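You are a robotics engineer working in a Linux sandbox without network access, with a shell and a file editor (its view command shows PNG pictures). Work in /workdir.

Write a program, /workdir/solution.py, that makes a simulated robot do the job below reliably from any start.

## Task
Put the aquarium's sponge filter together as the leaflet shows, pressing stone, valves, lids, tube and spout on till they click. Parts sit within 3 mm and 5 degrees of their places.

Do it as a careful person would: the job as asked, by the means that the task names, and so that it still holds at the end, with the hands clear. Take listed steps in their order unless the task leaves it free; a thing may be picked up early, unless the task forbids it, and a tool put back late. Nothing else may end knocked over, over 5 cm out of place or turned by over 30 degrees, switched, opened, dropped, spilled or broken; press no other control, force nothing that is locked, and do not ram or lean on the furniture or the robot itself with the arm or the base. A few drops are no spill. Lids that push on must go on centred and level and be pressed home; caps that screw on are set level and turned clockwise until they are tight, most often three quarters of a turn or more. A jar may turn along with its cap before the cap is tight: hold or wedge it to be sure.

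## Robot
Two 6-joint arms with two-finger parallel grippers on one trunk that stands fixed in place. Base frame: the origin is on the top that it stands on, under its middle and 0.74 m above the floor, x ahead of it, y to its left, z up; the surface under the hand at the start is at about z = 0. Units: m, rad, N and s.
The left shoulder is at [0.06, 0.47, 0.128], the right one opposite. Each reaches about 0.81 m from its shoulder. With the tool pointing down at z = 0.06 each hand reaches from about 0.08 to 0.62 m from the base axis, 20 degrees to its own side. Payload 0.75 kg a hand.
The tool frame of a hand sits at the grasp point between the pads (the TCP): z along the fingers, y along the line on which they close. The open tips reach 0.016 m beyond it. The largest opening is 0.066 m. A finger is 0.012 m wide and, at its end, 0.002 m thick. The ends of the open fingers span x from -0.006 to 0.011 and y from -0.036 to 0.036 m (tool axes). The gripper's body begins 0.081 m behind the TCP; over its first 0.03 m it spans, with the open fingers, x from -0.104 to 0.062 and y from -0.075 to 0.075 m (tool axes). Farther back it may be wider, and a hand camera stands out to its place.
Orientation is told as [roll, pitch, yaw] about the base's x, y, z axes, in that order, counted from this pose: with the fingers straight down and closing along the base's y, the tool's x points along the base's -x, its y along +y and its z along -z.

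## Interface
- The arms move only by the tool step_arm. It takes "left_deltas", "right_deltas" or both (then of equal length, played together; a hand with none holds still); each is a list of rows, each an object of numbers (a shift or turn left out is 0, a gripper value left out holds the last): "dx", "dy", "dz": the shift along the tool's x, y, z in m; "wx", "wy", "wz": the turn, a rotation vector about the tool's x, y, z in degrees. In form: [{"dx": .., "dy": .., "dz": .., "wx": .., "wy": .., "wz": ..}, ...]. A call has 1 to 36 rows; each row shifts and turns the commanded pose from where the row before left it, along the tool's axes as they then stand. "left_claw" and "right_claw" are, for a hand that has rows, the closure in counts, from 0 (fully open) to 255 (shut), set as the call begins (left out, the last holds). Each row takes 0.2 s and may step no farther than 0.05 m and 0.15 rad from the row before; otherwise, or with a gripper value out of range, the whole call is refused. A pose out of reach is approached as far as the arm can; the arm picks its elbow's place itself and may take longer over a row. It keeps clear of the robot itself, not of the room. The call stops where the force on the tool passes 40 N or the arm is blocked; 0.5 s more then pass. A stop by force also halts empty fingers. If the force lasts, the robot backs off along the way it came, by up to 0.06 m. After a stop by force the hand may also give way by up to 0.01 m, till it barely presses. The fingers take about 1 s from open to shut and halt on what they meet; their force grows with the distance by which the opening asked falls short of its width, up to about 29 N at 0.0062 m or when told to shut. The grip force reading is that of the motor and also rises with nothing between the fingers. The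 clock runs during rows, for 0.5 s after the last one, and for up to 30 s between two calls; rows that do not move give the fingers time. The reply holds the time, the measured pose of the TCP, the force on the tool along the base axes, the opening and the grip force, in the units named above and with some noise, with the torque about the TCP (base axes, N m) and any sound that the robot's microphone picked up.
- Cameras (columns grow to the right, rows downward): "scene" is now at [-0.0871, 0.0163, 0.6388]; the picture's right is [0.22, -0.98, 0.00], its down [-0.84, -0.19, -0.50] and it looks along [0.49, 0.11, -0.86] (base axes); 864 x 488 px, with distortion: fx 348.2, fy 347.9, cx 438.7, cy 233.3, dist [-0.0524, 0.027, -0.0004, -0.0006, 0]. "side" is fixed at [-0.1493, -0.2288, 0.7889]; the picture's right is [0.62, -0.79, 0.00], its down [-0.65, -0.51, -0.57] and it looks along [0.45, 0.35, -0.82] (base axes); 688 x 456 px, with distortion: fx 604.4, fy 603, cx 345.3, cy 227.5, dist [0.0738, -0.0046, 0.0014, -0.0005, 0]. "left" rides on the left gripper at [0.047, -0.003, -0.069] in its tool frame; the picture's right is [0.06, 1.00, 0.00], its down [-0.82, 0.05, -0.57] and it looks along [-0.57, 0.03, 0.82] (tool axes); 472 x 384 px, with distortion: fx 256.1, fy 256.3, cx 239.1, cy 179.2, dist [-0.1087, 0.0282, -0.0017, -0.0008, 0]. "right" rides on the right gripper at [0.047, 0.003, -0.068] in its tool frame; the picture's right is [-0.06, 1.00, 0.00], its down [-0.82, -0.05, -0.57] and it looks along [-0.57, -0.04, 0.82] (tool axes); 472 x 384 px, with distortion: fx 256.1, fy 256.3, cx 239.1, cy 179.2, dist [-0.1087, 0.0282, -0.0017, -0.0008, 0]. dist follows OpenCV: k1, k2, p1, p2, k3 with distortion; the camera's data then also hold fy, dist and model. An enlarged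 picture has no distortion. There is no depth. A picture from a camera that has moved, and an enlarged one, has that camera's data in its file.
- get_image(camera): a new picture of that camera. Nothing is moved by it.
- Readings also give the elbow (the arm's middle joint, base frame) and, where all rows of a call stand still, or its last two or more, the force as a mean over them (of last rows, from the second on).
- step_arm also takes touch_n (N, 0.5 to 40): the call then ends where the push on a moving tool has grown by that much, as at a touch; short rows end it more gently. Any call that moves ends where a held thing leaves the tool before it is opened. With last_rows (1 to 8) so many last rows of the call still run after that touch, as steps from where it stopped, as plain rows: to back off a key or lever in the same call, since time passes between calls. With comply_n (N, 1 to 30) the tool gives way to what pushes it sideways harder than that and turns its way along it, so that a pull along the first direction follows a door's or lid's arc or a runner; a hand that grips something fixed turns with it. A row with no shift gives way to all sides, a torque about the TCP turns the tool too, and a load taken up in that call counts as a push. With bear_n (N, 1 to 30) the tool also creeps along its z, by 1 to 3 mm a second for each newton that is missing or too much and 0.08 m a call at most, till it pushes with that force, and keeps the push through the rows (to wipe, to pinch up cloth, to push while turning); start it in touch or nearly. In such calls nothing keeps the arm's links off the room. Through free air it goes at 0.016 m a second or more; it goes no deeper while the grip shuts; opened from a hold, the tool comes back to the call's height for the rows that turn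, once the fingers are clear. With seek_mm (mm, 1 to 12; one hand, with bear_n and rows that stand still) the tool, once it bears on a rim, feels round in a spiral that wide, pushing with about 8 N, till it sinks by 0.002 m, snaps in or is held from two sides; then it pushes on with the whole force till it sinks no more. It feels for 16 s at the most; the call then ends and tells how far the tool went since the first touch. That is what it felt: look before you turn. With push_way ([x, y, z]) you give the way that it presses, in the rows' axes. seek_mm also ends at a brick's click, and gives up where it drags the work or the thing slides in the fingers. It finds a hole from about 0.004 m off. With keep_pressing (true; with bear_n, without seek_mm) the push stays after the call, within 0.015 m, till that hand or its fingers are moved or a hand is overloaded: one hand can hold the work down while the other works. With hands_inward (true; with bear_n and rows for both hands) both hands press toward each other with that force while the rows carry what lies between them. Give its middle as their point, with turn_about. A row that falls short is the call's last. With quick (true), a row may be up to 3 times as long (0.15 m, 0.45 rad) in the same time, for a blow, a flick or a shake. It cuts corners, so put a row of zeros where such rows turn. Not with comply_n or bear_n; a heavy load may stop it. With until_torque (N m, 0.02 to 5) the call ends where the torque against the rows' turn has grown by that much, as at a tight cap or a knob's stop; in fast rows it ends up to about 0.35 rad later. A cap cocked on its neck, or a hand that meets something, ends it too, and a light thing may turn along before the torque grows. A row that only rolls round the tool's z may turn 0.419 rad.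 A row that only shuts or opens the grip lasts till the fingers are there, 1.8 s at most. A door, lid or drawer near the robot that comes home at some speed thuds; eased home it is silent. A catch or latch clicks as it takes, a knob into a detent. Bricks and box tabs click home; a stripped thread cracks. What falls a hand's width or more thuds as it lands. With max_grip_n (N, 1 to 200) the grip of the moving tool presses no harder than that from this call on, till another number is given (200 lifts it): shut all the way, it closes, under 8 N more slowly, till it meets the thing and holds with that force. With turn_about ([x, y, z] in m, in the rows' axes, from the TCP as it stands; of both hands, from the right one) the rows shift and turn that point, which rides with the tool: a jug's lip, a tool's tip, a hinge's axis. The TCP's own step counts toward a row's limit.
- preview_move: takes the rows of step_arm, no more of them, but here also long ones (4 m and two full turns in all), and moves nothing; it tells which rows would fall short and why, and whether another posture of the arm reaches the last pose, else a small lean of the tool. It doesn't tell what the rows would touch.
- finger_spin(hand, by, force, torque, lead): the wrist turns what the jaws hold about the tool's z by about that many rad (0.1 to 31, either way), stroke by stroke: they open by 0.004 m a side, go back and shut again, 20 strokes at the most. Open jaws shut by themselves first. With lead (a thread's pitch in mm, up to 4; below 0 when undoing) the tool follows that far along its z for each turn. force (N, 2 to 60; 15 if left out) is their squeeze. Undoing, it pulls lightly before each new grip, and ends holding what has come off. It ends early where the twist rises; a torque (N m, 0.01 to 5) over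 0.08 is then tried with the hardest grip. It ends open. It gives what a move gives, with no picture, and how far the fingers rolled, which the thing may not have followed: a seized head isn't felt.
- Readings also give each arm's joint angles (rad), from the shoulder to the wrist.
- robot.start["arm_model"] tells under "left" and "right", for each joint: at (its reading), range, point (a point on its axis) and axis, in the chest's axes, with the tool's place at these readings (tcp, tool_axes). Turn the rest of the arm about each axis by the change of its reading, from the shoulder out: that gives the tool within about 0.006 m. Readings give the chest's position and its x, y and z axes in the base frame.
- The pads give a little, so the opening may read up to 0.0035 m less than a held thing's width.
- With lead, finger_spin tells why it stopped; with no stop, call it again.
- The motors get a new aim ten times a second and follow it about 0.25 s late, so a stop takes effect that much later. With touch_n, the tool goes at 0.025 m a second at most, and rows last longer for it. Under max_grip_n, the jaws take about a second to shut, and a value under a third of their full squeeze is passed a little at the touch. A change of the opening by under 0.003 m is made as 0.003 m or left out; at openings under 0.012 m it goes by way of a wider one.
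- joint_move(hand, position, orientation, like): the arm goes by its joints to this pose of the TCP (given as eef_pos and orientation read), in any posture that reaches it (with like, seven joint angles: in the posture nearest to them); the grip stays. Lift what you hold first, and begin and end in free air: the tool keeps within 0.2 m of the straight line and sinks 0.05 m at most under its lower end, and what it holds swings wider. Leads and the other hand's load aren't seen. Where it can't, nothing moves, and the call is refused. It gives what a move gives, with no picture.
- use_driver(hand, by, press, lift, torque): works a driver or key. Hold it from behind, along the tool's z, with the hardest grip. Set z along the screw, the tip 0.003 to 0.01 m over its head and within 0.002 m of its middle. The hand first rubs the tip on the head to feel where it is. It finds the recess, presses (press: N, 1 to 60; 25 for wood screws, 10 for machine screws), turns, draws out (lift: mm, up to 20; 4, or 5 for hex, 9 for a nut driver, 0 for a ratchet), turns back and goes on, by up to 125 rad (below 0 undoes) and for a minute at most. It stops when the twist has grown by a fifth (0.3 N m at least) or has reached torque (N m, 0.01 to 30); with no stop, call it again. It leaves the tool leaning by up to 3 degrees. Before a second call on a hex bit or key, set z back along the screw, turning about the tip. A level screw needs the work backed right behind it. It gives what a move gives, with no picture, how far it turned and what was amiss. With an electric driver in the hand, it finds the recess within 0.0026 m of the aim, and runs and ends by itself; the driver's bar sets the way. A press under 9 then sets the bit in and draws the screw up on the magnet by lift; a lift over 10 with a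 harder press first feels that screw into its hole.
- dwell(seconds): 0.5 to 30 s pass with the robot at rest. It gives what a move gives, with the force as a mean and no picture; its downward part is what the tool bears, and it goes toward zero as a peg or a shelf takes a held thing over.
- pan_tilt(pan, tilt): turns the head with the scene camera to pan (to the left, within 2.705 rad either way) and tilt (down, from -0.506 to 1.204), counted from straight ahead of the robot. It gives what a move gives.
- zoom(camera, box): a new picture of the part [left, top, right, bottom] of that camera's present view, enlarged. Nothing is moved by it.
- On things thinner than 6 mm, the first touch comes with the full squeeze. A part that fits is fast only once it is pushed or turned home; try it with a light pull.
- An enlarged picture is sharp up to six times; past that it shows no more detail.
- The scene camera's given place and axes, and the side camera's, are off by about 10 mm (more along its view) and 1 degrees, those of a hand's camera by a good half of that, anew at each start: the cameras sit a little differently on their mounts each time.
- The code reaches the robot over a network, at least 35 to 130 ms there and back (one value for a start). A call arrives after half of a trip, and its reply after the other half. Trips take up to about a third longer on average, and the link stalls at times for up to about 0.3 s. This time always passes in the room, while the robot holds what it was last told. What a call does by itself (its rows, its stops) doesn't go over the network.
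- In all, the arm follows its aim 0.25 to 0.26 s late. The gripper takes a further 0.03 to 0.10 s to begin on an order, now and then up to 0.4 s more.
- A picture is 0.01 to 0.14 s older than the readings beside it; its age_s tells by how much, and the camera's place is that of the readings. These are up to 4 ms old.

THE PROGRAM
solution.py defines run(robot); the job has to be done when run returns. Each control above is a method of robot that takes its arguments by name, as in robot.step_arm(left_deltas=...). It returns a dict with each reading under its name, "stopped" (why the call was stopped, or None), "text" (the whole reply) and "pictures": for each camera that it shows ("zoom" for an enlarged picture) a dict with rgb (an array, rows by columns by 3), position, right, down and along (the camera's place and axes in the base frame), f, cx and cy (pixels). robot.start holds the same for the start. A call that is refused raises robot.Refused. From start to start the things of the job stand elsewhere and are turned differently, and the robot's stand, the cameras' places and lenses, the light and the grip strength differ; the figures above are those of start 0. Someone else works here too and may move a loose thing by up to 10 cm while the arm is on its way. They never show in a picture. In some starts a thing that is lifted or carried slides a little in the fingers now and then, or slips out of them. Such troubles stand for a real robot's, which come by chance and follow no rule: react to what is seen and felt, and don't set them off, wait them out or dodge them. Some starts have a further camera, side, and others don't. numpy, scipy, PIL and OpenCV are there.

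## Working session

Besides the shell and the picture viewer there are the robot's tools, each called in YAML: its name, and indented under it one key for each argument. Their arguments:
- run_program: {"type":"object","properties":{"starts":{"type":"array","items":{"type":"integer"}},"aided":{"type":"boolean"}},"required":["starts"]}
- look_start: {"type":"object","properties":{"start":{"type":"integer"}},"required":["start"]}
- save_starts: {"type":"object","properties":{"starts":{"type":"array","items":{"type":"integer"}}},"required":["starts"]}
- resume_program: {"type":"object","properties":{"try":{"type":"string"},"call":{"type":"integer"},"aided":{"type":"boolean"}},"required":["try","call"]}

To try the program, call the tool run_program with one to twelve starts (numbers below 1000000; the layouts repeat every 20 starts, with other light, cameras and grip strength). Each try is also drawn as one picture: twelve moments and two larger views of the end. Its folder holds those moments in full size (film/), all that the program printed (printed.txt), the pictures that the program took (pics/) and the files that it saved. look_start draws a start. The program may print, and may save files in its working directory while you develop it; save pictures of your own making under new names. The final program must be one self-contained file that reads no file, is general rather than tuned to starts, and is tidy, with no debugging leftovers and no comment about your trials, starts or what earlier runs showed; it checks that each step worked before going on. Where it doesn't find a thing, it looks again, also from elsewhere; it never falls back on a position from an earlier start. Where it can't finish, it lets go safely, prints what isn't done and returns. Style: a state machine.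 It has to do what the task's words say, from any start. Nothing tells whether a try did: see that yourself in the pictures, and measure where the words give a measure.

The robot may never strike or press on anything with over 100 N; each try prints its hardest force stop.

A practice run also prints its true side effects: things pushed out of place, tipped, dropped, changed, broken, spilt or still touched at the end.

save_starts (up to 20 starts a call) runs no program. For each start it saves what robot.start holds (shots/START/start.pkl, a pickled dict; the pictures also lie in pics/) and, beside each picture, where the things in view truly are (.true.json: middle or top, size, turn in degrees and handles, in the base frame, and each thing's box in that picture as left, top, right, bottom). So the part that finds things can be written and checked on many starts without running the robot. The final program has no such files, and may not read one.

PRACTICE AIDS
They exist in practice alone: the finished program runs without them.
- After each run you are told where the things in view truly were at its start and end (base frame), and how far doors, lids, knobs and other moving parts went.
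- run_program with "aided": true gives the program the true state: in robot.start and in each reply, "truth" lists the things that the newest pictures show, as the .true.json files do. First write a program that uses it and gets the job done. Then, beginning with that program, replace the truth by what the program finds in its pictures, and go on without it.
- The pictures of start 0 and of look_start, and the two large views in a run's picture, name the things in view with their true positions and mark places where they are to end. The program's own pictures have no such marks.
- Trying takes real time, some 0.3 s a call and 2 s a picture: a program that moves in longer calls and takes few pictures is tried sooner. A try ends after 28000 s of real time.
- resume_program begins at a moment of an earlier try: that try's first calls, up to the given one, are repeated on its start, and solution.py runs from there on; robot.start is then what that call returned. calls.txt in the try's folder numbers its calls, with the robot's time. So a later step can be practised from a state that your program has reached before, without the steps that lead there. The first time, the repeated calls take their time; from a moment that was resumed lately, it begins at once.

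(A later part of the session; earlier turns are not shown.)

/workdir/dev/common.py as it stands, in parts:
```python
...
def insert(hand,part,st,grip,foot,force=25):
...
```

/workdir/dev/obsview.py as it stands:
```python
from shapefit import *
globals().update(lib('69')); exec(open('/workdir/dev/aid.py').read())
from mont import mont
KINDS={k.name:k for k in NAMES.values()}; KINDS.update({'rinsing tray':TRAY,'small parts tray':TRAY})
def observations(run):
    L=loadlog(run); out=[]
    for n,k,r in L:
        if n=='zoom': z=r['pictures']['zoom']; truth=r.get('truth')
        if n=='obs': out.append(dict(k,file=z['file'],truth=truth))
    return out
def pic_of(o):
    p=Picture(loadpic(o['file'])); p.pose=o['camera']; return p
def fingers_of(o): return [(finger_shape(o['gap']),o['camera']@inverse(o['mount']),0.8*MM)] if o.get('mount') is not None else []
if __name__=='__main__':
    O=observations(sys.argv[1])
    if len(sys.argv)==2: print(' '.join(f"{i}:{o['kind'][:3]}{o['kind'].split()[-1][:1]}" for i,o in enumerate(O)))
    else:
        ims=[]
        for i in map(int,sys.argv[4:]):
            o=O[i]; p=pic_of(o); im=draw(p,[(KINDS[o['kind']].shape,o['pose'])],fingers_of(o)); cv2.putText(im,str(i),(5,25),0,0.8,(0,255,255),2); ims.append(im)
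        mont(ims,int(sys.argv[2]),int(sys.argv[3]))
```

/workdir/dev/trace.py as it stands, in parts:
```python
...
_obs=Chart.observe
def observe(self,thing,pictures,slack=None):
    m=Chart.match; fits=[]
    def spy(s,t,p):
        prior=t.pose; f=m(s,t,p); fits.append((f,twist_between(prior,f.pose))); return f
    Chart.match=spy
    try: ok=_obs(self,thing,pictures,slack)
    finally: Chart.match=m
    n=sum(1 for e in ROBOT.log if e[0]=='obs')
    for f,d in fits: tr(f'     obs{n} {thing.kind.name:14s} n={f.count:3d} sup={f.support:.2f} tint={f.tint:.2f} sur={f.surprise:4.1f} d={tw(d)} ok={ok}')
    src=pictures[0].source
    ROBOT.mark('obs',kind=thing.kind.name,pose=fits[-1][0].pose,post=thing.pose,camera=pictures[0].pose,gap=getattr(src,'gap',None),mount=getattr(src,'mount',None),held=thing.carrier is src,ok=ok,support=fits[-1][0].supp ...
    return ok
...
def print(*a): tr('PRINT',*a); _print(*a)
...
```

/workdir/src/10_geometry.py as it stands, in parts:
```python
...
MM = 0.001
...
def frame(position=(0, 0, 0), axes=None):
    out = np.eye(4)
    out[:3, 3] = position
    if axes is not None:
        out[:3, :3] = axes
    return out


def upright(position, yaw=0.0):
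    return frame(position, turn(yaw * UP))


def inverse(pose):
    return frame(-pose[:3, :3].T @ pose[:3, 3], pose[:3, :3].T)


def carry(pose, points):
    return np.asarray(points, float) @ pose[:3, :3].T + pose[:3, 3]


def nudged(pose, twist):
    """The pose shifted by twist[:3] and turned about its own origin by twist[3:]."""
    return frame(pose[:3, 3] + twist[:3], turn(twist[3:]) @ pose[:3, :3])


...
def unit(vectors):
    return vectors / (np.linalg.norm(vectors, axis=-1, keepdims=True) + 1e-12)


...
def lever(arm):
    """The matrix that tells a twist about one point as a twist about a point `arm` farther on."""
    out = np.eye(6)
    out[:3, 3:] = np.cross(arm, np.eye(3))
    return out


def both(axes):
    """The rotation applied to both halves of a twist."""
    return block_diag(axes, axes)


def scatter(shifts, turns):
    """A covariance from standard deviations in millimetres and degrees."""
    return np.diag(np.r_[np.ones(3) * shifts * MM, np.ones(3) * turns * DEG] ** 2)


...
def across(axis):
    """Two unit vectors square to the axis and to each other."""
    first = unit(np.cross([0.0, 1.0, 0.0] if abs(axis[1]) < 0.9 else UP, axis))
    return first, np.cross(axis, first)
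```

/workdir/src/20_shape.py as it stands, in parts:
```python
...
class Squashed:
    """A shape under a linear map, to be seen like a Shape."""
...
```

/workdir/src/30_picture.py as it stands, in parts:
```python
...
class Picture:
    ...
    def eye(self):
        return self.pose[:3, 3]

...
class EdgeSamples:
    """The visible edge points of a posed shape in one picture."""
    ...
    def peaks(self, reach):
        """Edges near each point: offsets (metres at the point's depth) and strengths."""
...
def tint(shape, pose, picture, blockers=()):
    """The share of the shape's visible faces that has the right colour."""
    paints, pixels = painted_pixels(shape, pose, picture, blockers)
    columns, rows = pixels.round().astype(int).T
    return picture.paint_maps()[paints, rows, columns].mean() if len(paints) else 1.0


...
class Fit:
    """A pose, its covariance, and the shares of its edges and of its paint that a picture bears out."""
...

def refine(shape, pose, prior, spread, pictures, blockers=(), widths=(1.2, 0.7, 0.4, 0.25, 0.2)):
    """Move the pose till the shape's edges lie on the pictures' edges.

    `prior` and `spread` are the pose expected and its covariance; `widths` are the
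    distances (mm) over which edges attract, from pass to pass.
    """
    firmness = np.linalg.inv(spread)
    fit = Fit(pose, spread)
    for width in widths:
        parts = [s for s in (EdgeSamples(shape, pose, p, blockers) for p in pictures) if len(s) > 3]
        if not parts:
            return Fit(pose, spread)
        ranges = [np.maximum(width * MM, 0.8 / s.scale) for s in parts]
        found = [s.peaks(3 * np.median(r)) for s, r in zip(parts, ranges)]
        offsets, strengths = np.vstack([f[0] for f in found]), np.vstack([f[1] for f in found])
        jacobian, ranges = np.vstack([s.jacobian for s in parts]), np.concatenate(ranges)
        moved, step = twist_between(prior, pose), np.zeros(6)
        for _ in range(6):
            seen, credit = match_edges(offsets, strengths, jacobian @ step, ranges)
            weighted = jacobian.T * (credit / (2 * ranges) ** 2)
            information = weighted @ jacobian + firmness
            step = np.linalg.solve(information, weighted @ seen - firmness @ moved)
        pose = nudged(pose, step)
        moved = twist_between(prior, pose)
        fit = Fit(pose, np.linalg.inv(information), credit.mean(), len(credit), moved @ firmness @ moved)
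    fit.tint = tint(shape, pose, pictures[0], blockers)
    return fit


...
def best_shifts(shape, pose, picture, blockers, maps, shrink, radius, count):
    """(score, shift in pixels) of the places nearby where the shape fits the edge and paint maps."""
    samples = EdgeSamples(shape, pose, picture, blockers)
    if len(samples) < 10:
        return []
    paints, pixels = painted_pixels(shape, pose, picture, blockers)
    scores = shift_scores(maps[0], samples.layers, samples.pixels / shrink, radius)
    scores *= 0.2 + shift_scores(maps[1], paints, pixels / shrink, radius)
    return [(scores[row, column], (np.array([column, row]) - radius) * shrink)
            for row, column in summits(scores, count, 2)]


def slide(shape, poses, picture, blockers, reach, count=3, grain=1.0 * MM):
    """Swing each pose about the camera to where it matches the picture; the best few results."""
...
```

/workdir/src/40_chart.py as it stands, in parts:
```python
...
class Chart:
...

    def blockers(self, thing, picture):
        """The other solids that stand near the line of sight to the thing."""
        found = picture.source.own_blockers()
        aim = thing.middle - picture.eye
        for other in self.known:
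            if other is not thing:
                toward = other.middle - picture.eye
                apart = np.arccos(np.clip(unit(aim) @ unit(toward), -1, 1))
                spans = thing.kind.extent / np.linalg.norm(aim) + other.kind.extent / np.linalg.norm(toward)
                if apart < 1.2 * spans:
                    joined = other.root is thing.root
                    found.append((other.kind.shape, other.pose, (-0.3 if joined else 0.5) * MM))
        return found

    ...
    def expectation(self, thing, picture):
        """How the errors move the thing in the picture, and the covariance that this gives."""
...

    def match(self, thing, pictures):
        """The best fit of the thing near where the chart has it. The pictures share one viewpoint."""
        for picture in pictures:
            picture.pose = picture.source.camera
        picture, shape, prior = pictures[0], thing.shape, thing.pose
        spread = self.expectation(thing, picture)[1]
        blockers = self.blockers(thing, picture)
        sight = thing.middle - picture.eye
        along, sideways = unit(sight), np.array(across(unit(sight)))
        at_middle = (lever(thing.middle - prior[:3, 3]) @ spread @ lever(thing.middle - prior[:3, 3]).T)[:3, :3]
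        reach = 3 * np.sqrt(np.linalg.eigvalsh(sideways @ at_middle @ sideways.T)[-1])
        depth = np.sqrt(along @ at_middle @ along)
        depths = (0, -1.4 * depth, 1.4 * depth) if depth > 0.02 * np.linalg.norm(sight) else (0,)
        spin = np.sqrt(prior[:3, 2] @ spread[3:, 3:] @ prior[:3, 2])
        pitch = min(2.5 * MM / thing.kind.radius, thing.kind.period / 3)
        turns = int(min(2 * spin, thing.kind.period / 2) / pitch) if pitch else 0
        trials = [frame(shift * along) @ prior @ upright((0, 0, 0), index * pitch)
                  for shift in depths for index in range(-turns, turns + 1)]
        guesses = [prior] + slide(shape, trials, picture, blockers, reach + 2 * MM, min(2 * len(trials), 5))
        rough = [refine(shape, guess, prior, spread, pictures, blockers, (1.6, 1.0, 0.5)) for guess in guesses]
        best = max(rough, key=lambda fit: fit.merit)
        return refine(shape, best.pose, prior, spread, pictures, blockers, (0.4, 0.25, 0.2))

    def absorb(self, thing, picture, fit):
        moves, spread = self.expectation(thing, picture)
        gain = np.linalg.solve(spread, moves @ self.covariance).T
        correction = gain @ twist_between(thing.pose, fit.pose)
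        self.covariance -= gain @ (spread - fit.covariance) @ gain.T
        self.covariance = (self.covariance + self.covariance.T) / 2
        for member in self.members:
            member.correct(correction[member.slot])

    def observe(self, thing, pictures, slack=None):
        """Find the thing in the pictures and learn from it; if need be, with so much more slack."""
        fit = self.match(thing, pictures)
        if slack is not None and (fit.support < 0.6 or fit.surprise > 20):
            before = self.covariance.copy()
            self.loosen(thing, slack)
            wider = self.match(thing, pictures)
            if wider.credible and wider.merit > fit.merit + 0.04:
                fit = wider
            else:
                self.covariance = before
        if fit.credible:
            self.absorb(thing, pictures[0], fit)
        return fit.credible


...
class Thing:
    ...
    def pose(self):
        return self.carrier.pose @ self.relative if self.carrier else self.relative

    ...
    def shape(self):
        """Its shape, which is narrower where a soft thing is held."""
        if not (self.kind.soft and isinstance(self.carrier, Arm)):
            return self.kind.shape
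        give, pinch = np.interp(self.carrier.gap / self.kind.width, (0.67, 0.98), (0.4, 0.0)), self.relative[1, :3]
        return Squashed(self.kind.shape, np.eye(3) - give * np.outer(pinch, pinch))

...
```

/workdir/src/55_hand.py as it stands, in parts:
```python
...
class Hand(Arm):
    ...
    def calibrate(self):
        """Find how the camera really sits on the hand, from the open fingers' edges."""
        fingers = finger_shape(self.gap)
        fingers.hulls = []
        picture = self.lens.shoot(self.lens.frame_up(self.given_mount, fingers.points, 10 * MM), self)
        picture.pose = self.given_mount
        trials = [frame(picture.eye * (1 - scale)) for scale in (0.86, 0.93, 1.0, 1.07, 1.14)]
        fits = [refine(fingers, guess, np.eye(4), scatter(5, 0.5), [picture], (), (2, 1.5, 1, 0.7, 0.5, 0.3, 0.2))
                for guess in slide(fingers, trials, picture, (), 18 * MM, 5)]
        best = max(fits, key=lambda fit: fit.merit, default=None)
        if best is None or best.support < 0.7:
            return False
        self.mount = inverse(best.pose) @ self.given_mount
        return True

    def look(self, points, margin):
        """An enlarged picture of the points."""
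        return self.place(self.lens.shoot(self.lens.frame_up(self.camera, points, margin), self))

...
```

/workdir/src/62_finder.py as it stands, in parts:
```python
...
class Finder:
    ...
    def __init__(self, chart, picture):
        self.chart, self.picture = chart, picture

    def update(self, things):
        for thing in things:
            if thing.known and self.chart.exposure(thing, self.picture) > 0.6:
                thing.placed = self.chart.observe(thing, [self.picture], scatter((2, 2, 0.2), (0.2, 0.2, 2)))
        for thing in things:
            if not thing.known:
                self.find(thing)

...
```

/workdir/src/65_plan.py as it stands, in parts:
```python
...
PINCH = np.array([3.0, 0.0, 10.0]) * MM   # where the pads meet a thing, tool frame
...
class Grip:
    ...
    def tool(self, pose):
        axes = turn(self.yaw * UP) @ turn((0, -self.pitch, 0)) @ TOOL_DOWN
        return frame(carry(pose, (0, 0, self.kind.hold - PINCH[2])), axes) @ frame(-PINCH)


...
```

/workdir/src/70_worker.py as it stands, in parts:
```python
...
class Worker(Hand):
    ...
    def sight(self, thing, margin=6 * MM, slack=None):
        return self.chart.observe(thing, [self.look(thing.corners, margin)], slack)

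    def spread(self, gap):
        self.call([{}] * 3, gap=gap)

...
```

View /tmp/m.png

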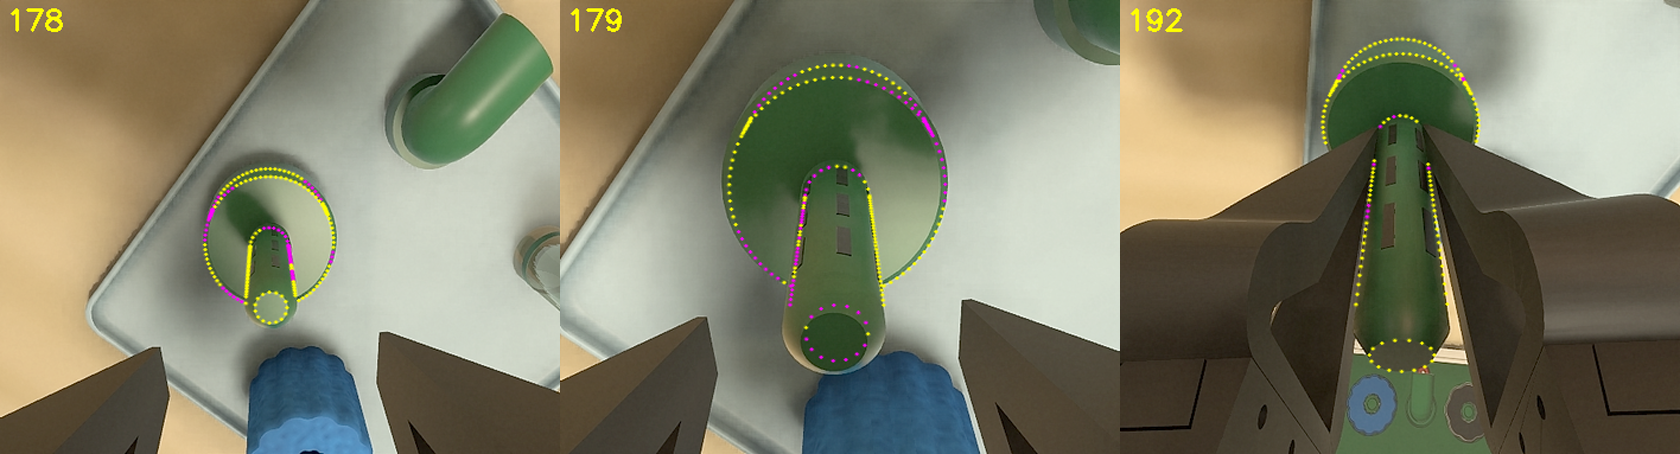

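```bash
cd /workdir; cp -r src bak/src_017; python3 - <<'EOF'
import sys
sys.path.insert(0,'/workdir/dev'); from sub import sub
s=open('src/30_picture.py').read()
s+='''

def trial_poses(shape, pose, spread, picture, limit=45):
    """Poses all over the spread that differ in how they look, rather than in where they appear."""
    samples, root = EdgeSamples(shape, pose, picture), np.linalg.cholesky(spread)
    if len(samples) < 10:
        return [pose]
    moves, shifts = samples.jacobian @ root, samples.normals / samples.scale[:, None]
    moves -= shifts @ np.linalg.lstsq(shifts, moves, rcond=None)[0]
    ways = np.linalg.svd(moves, full_matrices=False)[2]
    strides = max(1.2 * MM, 2 / np.median(samples.scale)) / (np.percentile(np.abs(moves @ ways.T), 85, axis=0) + 1e-9)
    strides *= max(1, 0.25 / strides.min())
    while True:
        axes = [np.arange(-count, count + 1) * stride for stride, count in zip(strides, (2.4 / strides).astype(int))]
        grid = np.stack(np.meshgrid(*axes), axis=-1).reshape(-1, 6)
        grid = grid[np.linalg.norm(grid, axis=1) < 2.6]
        if len(grid) <= limit:
            return [nudged(pose, twist) for twist in grid @ ways @ root.T]
        strides *= 1.1


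def locate(shape, prior, spread, picture, blockers):
    """The best fit of the shape within the spread about the prior pose."""
    middle = carry(prior, shape.points.mean(axis=0))
    sideways = np.array(across(unit(middle - picture.eye))) @ lever(middle - prior[:3, 3])[:3]
    reach = 3 * np.sqrt(np.linalg.eigvalsh(sideways @ spread @ sideways.T)[-1]) + 2 * MM
    trials = trial_poses(shape, prior, spread, picture)
    guesses = [prior] + slide(shape, trials, picture, blockers, reach, min(2 * len(trials), 7))
    rough = [refine(shape, guess, prior, spread, picture, blockers, (1.6, 1.0, 0.7, 0.4)) for guess in guesses]
    return refine(shape, max(rough, key=lambda fit: fit.merit).pose, prior, spread, picture, blockers, (0.3, 0.2, 0.2))
'''
open('src/30_picture.py','w').write(s)
sub('src/30_picture.py','''def refine(shape, pose, prior, spread, pictures, blockers=(), widths=(1.2, 0.7, 0.4, 0.25, 0.2)):
    """Move the pose till the shape's edges lie on the pictures' edges.''','''def refine(shape, pose, prior, spread, picture, blockers, widths):
    """Move the pose till the shape's edges lie on the picture's edges.''')
sub('src/30_picture.py','''        parts = [s for s in (EdgeSamples(shape, pose, p, blockers) for p in pictures) if len(s) > 3]
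        if not parts:
            return Fit(pose, spread)
        ranges = [np.maximum(width * MM, 0.8 / s.scale) for s in parts]
        found = [s.peaks(3 * np.median(r)) for s, r in zip(parts, ranges)]
        offsets, strengths = np.vstack([f[0] for f in found]), np.vstack([f[1] for f in found])
        jacobian, ranges = np.vstack([s.jacobian for s in parts]), np.concatenate(ranges)
''','''        samples = EdgeSamples(shape, pose, picture, blockers)
        if len(samples) < 4:
            return Fit(pose, spread)
        jacobian, ranges = samples.jacobian, np.maximum(width * MM, 0.8 / samples.scale)
        offsets, strengths = samples.peaks(3 * np.median(ranges))
''')
sub('src/30_picture.py','tint(shape, pose, pictures[0], blockers)','tint(shape, pose, picture, blockers)')
s=open('src/40_chart.py').read()
a=s.index('    def match(self'); b=s.index('    def absorb')
s=s[:a]+'''    def match(self, thing, picture):
        """The best fit of the thing near where the chart has it."""
        picture.pose = picture.source.camera
        return locate(thing.shape, thing.pose, self.expectation(thing, picture)[1], picture,
                      self.blockers(thing, picture))

'''+s[b:]
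s=s.replace('thing, pictures','thing, picture').replace('pictures[0]','picture').replace('in the pictures and','in the picture and')
open('src/40_chart.py','w').write(s)
sub('src/55_hand.py','[picture], (),','picture, (),')
s=open('src/62_finder.py').read().replace('[self.picture]','self.picture').replace('[picture]','picture'); open('src/62_finder.py','w').write(s)
sub('src/70_worker.py','[self.look(thing.corners, margin)]','self.look(thing.corners, margin)')
s=open('dev/trace.py').read().replace('thing,pictures,','thing,picture,').replace('pictures[0]','picture'); open('dev/trace.py','w').write(s)
EOF
cd dev; cat > bench.py <<'EOF'
"bench.py MODE N: recovery rate of the local search from perturbed priors, old against new"
from obsview import *
import time
def old(shape,prior,spread,picture,blockers,kind):
    middle=carry(prior,kind.middle); sight=middle-picture.eye
    along,sideways=unit(sight),np.array(across(unit(sight)))
    at=(lever(middle-prior[:3,3])@spread@lever(middle-prior[:3,3]).T)[:3,:3]
    reach=3*np.sqrt(np.linalg.eigvalsh(sideways@at@sideways.T)[-1]); depth=np.sqrt(along@at@along)
    depths=(0,-1.4*depth,1.4*depth) if depth>0.02*np.linalg.norm(sight) else (0,)
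    spin=np.sqrt(prior[:3,2]@spread[3:,3:]@prior[:3,2]); pitch=min(2.5*MM/kind.radius,kind.period/3)
    turns=int(min(2*spin,kind.period/2)/pitch) if pitch else 0
    trials=[frame(s*along)@prior@upright((0,0,0),i*pitch) for s in depths for i in range(-turns,turns+1)]
    guesses=[prior]+slide(shape,trials,picture,blockers,reach+2*MM,min(2*len(trials),5))
    rough=[refine(shape,g,prior,spread,picture,blockers,(1.6,1.0,0.5)) for g in guesses]
    return refine(shape,max(rough,key=lambda f:f.merit).pose,prior,spread,picture,blockers,(0.4,0.25,0.2))
mode,N=sys.argv[1],int(sys.argv[2]); rng=np.random.default_rng(1)
O=[o for r in ('17_44','17_46','17_47','17_48') for o in observations(r) if o['ok'] and o['side']!='scene' and o['support']>0.62]
if mode=='first': O=[o for o in O if o['state']=='fetch' and not o['held'] and o['camera'][2,3]>0.22]
if mode=='slip': O=[o for o in O if o['held']]
res={'old':[],'new':[]}
for i in rng.permutation(len(O))[:N]:
    o=O[i]; k=KINDS[o['kind']]; p=pic_of(o); true=o['pose']; tool=o['camera']@inverse(o['mount']); shape=k.shape
    bl=fingers_of(o)+[(KINDS[n].shape,P,0.5*MM) for n,P in o['others'] if np.linalg.norm(P[:3,3]-true[:3,3])<0.1]
    if mode=='first': A=lever(true[:3,3]-tool[:3,3]); spread=A@scatter(7,2.5)@A.T+scatter((4,4,0.3),(0.2,0.2,4))
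    else:
        A=lever(true[:3,3]-carry(tool,PINCH))@both(tool[:3,:3]); spread=A@scatter((3,0.3,6),(1,8,10))@A.T
        if k.soft:
            y=true[:3,:3].T@tool[:3,1]; shape=Squashed(shape,np.eye(3)-np.interp(o['gap']/k.width,(0.67,0.98),(0.4,0))*np.outer(y,y))
    prior=nudged(true,np.linalg.cholesky(spread)@rng.normal(size=6)); line=f"{o['kind']:14s} {o['support']:.2f}"; bad=False
    for name,f in (('old',lambda:old(shape,prior,spread,p,bl,k)),('new',lambda:locate(shape,prior,spread,p,bl))):
        if name=='old' and len(sys.argv)>3: continue
        t=time.time(); fit=f(); e=max(np.linalg.norm(carry(fit.pose,(0,0,z))-carry(true,(0,0,z))) for z in (0,k.height))/MM
        ok=fit.support>o['support']-0.05; res[name].append((ok,time.time()-t,fit.credible and not ok)); line+=f" | {name} {fit.support:.2f} err {e:.1f}"; bad|=(not ok and name=='new')
    if bad: print(line)
for n,r in res.items():
    if r: print(n,'found',sum(x[0] for x in r),'of',len(r),'wrong but credible',sum(x[2] for x in r),'time',round(np.mean([x[1] for x in r]),2))
EOF
(python3 bench.py first 60 > /tmp/b1.txt 2>&1 &); python3 bench.py slip 80; sleep 20; cat /tmp/b1.txt
```

```text
spout          0.93 | old 0.69 err 2.5 | new 0.69 err 2.5
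spout          0.82 | old 0.37 err 9.8 | new 0.48 err 9.2
lift tube      0.84 | old 0.68 err 3.2 | new 0.65 err 2.9
lift tube      0.66 | old 0.40 err 18.1 | new 0.39 err 28.4
strainer lid   0.74 | old 0.49 err 9.7 | new 0.48 err 4.3
air stone      0.83 | old 0.66 err 5.3 | new 0.67 err 5.2
strainer lid   0.76 | old 0.77 err 0.1 | new 0.59 err 5.8
spout          0.75 | old 0.75 err 0.1 | new 0.53 err 5.6
strainer lid   0.68 | old 0.68 err 0.1 | new 0.53 err 2.8
strainer lid   0.65 | old 0.39 err 12.5 | new 0.59 err 1.4
old found 62 of 80 wrong but credible 11 time 0.32
new found 70 of 80 wrong but credible 9 time 0.32
lift tube      0.74 | old 0.53 err 8.8 | new 0.58 err 6.3
lift tube      0.64 | old 0.37 err 55.6 | new 0.54 err 8.5
old found 44 of 49 wrong but credible 3 time 0.28
new found 47 of 49 wrong but credible 2 time 0.33
```

```bash
cd /workdir; ls; wc -l src/*; cat src/10_geometry.py src/20_shape.py
```

```text
bak
dev
pics
runs
shots
solution.py
src
start0
   108 src/10_geometry.py
   174 src/20_shape.py
   151 src/25_parts.py
    94 src/26_kinds.py
   288 src/30_picture.py
   168 src/40_chart.py
   190 src/50_arm.py
   197 src/55_hand.py
    80 src/60_terrain.py
    90 src/62_finder.py
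   149 src/65_plan.py
   283 src/70_worker.py
   177 src/90_job.py
  2149 total
import functools
import itertools

import cv2
import numpy as np
from scipy.linalg import block_diag
from scipy.spatial import ConvexHull
from scipy.spatial.transform import Rotation

MM = 0.001
DEG = np.pi / 180
UP = np.array([0.0, 0.0, 1.0])
TOOL_DOWN = np.diag([-1.0, 1.0, -1.0])


# ---------------------------------------------------------------------------
# Rigid frames (4 x 4 matrices)
# ---------------------------------------------------------------------------

def turn(vector):
    return cv2.Rodrigues(np.asarray(vector, float))[0]


def turn_vector(matrix):
    return Rotation.from_matrix(matrix).as_rotvec()


def frame(position=(0, 0, 0), axes=None):
    out = np.eye(4)
    out[:3, 3] = position
    if axes is not None:
        out[:3, :3] = axes
    return out


def upright(position, yaw=0.0):
    return frame(position, turn(yaw * UP))


def inverse(pose):
    return frame(-pose[:3, :3].T @ pose[:3, 3], pose[:3, :3].T)


def carry(pose, points):
    return np.asarray(points, float) @ pose[:3, :3].T + pose[:3, 3]


def nudged(pose, twist):
    """The pose shifted by twist[:3] and turned about its own origin by twist[3:]."""
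    return frame(pose[:3, 3] + twist[:3], turn(twist[3:]) @ pose[:3, :3])


def twist_between(start, end):
    return np.r_[end[:3, 3] - start[:3, 3], turn_vector(end[:3, :3] @ start[:3, :3].T)]


def unit(vectors):
    return vectors / (np.linalg.norm(vectors, axis=-1, keepdims=True) + 1e-12)


def wrap(angle):
    return (angle + np.pi) % (2 * np.pi) - np.pi


def yaw_of(pose):
    return np.arctan2(pose[1, 0] - pose[0, 1], pose[0, 0] + pose[1, 1])


def tilt_of(pose):
    return np.arccos(np.clip(pose[2, 2], -1, 1))


def shortest_turn(start, end):
    """The rotation matrix that takes one unit vector to another."""
    axis = np.cross(start, end)
    return turn(unit(axis) * np.arctan2(np.linalg.norm(axis), start @ end))


def lever(arm):
    """The matrix that tells a twist about one point as a twist about a point `arm` farther on."""
    out = np.eye(6)
    out[:3, 3:] = np.cross(arm, np.eye(3))
    return out


def both(axes):
    """The rotation applied to both halves of a twist."""
    return block_diag(axes, axes)


def scatter(shifts, turns):
    """A covariance from standard deviations in millimetres and degrees."""
    return np.diag(np.r_[np.ones(3) * shifts * MM, np.ones(3) * turns * DEG] ** 2)


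def raised(pose, height):
    return frame(height * UP) @ pose


def swung(pose, axes, pivot):
    """The pose turned by the rotation matrix about a point."""
    return frame(pivot - axes @ pivot, axes) @ pose


def across(axis):
    """Two unit vectors square to the axis and to each other."""
    first = unit(np.cross([0.0, 1.0, 0.0] if abs(axis[1]) < 0.9 else UP, axis))
    return first, np.cross(axis, first)


# ---------------------------------------------------------------------------
# Shapes: edges to match in pictures, and solids that hide them
# ---------------------------------------------------------------------------

GREEN, BLUE, RED, BLACK, PALE = range(5)


class Shape:
    """A rigid thing in its own frame. The building methods take millimetres."""

    SKIN = 0.12 * MM

    def __init__(self, spacing=1.5, paint=PALE):
        self.spacing, self.paint = spacing * MM, paint
        self.points, self.tangents = np.zeros((0, 3)), np.zeros((0, 3))   # on its edges
        self.specks, self.paints = np.zeros((0, 3)), np.zeros(0, int)     # on its faces
        self.barrels = []   # (start, end, radius): round sides, outlined anew for each viewpoint
        self.tubes = []     # (start, end, radius, bore)
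        self.hulls = []     # rows of (normal, offset) of a convex solid
        self.lumps = []     # corner points that enclose each solid

    def _add(self, points, tangents):
        self.points = np.vstack([self.points, points])
        self.tangents = np.vstack([self.tangents, unit(tangents)])

    def line(self, start, end):
        start, end = np.multiply(start, MM), np.multiply(end, MM)
        count = max(2, int(round(np.linalg.norm(end - start) / self.spacing)))
        share = (np.arange(count)[:, None] + 0.5) / count
        self._add(start + share * (end - start), np.tile(end - start, (count, 1)))

    def circle(self, centre, radius, axis=UP, flutes=0, depth=0.0):
        """A circle, or a scalloped one whose notches lie `depth` inside the radius."""
        count = 6 * flutes or max(12, int(2 * np.pi * radius * MM / self.spacing))
        first, second = across(np.asarray(axis, float))

        def at(angle):
            reach = radius - depth * (1 - np.abs(np.cos(flutes * angle / 2)))
            ring = np.cos(angle)[:, None] * first + np.sin(angle)[:, None] * second
            return (np.asarray(centre) + reach[:, None] * ring) * MM

        angles = (np.arange(count) + 0.5) * 2 * np.pi / count
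        self._add(at(angles), at(angles + 1e-3) - at(angles))

    def barrel(self, start, end, radius):
        start, end = np.array(start, float), np.array(end, float)
        self.barrels.append((start * MM, end * MM, radius * MM))
        self._enclose(start, end, radius)

    def coat(self, start, end, radius, bore=0.0):
        """Scatter specks of the present paint over a cylinder's side and ends."""
        length, spokes = np.linalg.norm(end - start), across(unit(end - start))
        index = np.arange(int(radius * (length + radius - bore) * (MM / self.spacing) ** 2) + 1)
        along = (index + 0.5) / len(index) * (length + radius - bore) - (radius - bore) / 2
        inside = np.clip(along, 0, length)
        ring = np.c_[np.cos(2.4 * index), np.sin(2.4 * index)] @ spokes * (radius - 2 * np.abs(along - inside))[:, None]
        self.specks = np.vstack([self.specks, (start + inside[:, None] / length * (end - start) + ring) * MM])
        self.paints = np.r_[self.paints, np.full(len(index), self.paint)]

    def cylinder(self, start, end, radius, bore=0.0, ends=(True, True), sides=True):
        start, end = np.array(start, float), np.array(end, float)
        self.coat(start, end, radius, bore)
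        self.tubes.append((start * MM, end * MM, radius * MM, bore * MM))
        if sides:
            self.barrel(start, end, radius)
        else:
            self._enclose(start, end, radius)
        for centre, drawn in zip((start, end), ends):
            if drawn:
                self.circle(centre, radius, unit(end - start))
        if bore and ends[1]:
            self.circle(end, bore, unit(end - start))

    def post(self, low, high, radius, bore=0.0, at=(0, 0), **options):
        self.cylinder((*at, low), (*at, high), radius, bore, **options)

    def bend(self, centre, start, end, radius):
        """A quarter turn of pipe about the centre, from one spoke to the other."""
        angles = np.linspace(0, np.pi / 2, 13)[:, None]
        spine = np.asarray(centre) + np.cos(angles) * start + np.sin(angles) * end
        for first, second in zip(spine, spine[1:]):
            self.barrel(first, second, radius)
        for first, second in zip(spine[::3], spine[3::3]):
            self.tubes.append((first * MM, second * MM, (radius - 0.5) * MM, 0.0))
            self.coat(first, second, radius)

    def hull(self, corners):
        planes = ConvexHull(np.multiply(corners, MM)).equations
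        self.hulls.append(np.unique(planes.round(7), axis=0))
        self.lumps.append(np.multiply(corners, MM))

    def _enclose(self, start, end, radius):
        angles = np.arange(12) * np.pi / 6
        ring = radius * np.c_[np.cos(angles), np.sin(angles)] @ across(unit(end - start))
        self.lumps.append(np.vstack([start + ring, end + ring]) * MM)

    def join(self, other, pose):
        """Take in another shape, which stands at the pose."""
        axes = pose[:3, :3]
        self._add(carry(pose, other.points), other.tangents @ axes.T)
        self.specks = np.vstack([self.specks, carry(pose, other.specks)])
        self.paints = np.r_[self.paints, other.paints]
        self.barrels += [(*carry(pose, barrel[:2]), *barrel[2:]) for barrel in other.barrels]
        self.tubes += [(*carry(pose, tube[:2]), *tube[2:]) for tube in other.tubes]
        self.hulls += [planes @ inverse(pose) for planes in other.hulls]
        self.lumps += [carry(pose, lump) for lump in other.lumps]

    def outline(self, eye):
        """Points and tangents of all edges, as seen from the eye (own frame)."""
        points, tangents = [self.points], [self.tangents]
        for start, end, radius in self.barrels:
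            length = np.linalg.norm(end - start)
            axis = (end - start) / length
            toward = eye - start - axis * ((eye - start) @ axis)
            ratio = min(radius / (np.linalg.norm(toward) + 1e-9), 1.0)
            toward = unit(toward)
            count = max(1, int(round(length / self.spacing)))
            spine = start + (np.arange(count)[:, None] + 0.5) / count * (end - start)
            for side in (-1, 1):
                aside = side * np.sqrt(1 - ratio ** 2) * np.cross(axis, toward)
                points.append(spine + radius * (ratio * toward + aside))
                tangents.append(np.tile(axis, (count, 1)))
        return np.vstack(points), np.vstack(tangents)

    def hides(self, eye, points, grow=-SKIN):
        """Which of the points (own frame) lie behind the solids, grown by so much."""
        rays = points - eye
        hidden = np.zeros(len(points), bool)
        for start, end, radius, bore in self.tubes:
            length = np.linalg.norm(end - start)
            axis = (end - start) / length
            height, rise = (eye - start) @ axis, rays @ axis + 1e-12
            low, high = (-grow - height) / rise, (length + grow - height) / rise
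            flat_eye, flat_rays = eye - start - height * axis, rays - rise[:, None] * axis
            enter, leave = self._within(flat_eye, flat_rays, radius + grow)
            enter = np.maximum(np.maximum(enter, np.minimum(low, high)), 0)
            leave = np.minimum(np.minimum(leave, np.maximum(low, high)), 1)
            blocked = enter < leave
            if bore:
                into, out_of = self._within(flat_eye, flat_rays, max(bore - grow, 0))
                blocked &= ~((into <= enter) & (leave <= out_of))
            hidden |= blocked
        for planes in self.hulls:
            pace = rays @ planes[:, :3].T + 1e-12
            crossing = (grow - planes[:, 3] - planes[:, :3] @ eye) / pace
            enter = np.where(pace < 0, crossing, 0).max(axis=1)
            leave = np.where(pace > 0, crossing, 1).min(axis=1)
            hidden |= np.maximum(enter, 0) < np.minimum(leave, 1)
        return hidden

    @staticmethod
    def _within(origin, rays, radius):
        """The stretch of each ray that lies within the radius of zero."""
        square = (rays * rays).sum(axis=1) + 1e-18
        middle = -(rays @ origin) / square
        spread = middle ** 2 - (origin @ origin - radius ** 2) / square
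        half = np.where(spread > 0, np.sqrt(np.abs(spread)), -1.0)
        return middle - half, middle + half


class Squashed:
    """A shape under a linear map, to be seen like a Shape."""

    def __init__(self, shape, warp):
        self.shape, self.warp, self.back = shape, warp.T, np.linalg.inv(warp).T
        self.points, self.specks, self.paints = shape.points @ self.warp, shape.specks @ self.warp, shape.paints

    def outline(self, eye):
        return [part @ self.warp for part in self.shape.outline(eye @ self.back)]

    def hides(self, eye, points, grow=-Shape.SKIN):
        return self.shape.hides(eye @ self.back, points @ self.back, grow)
```

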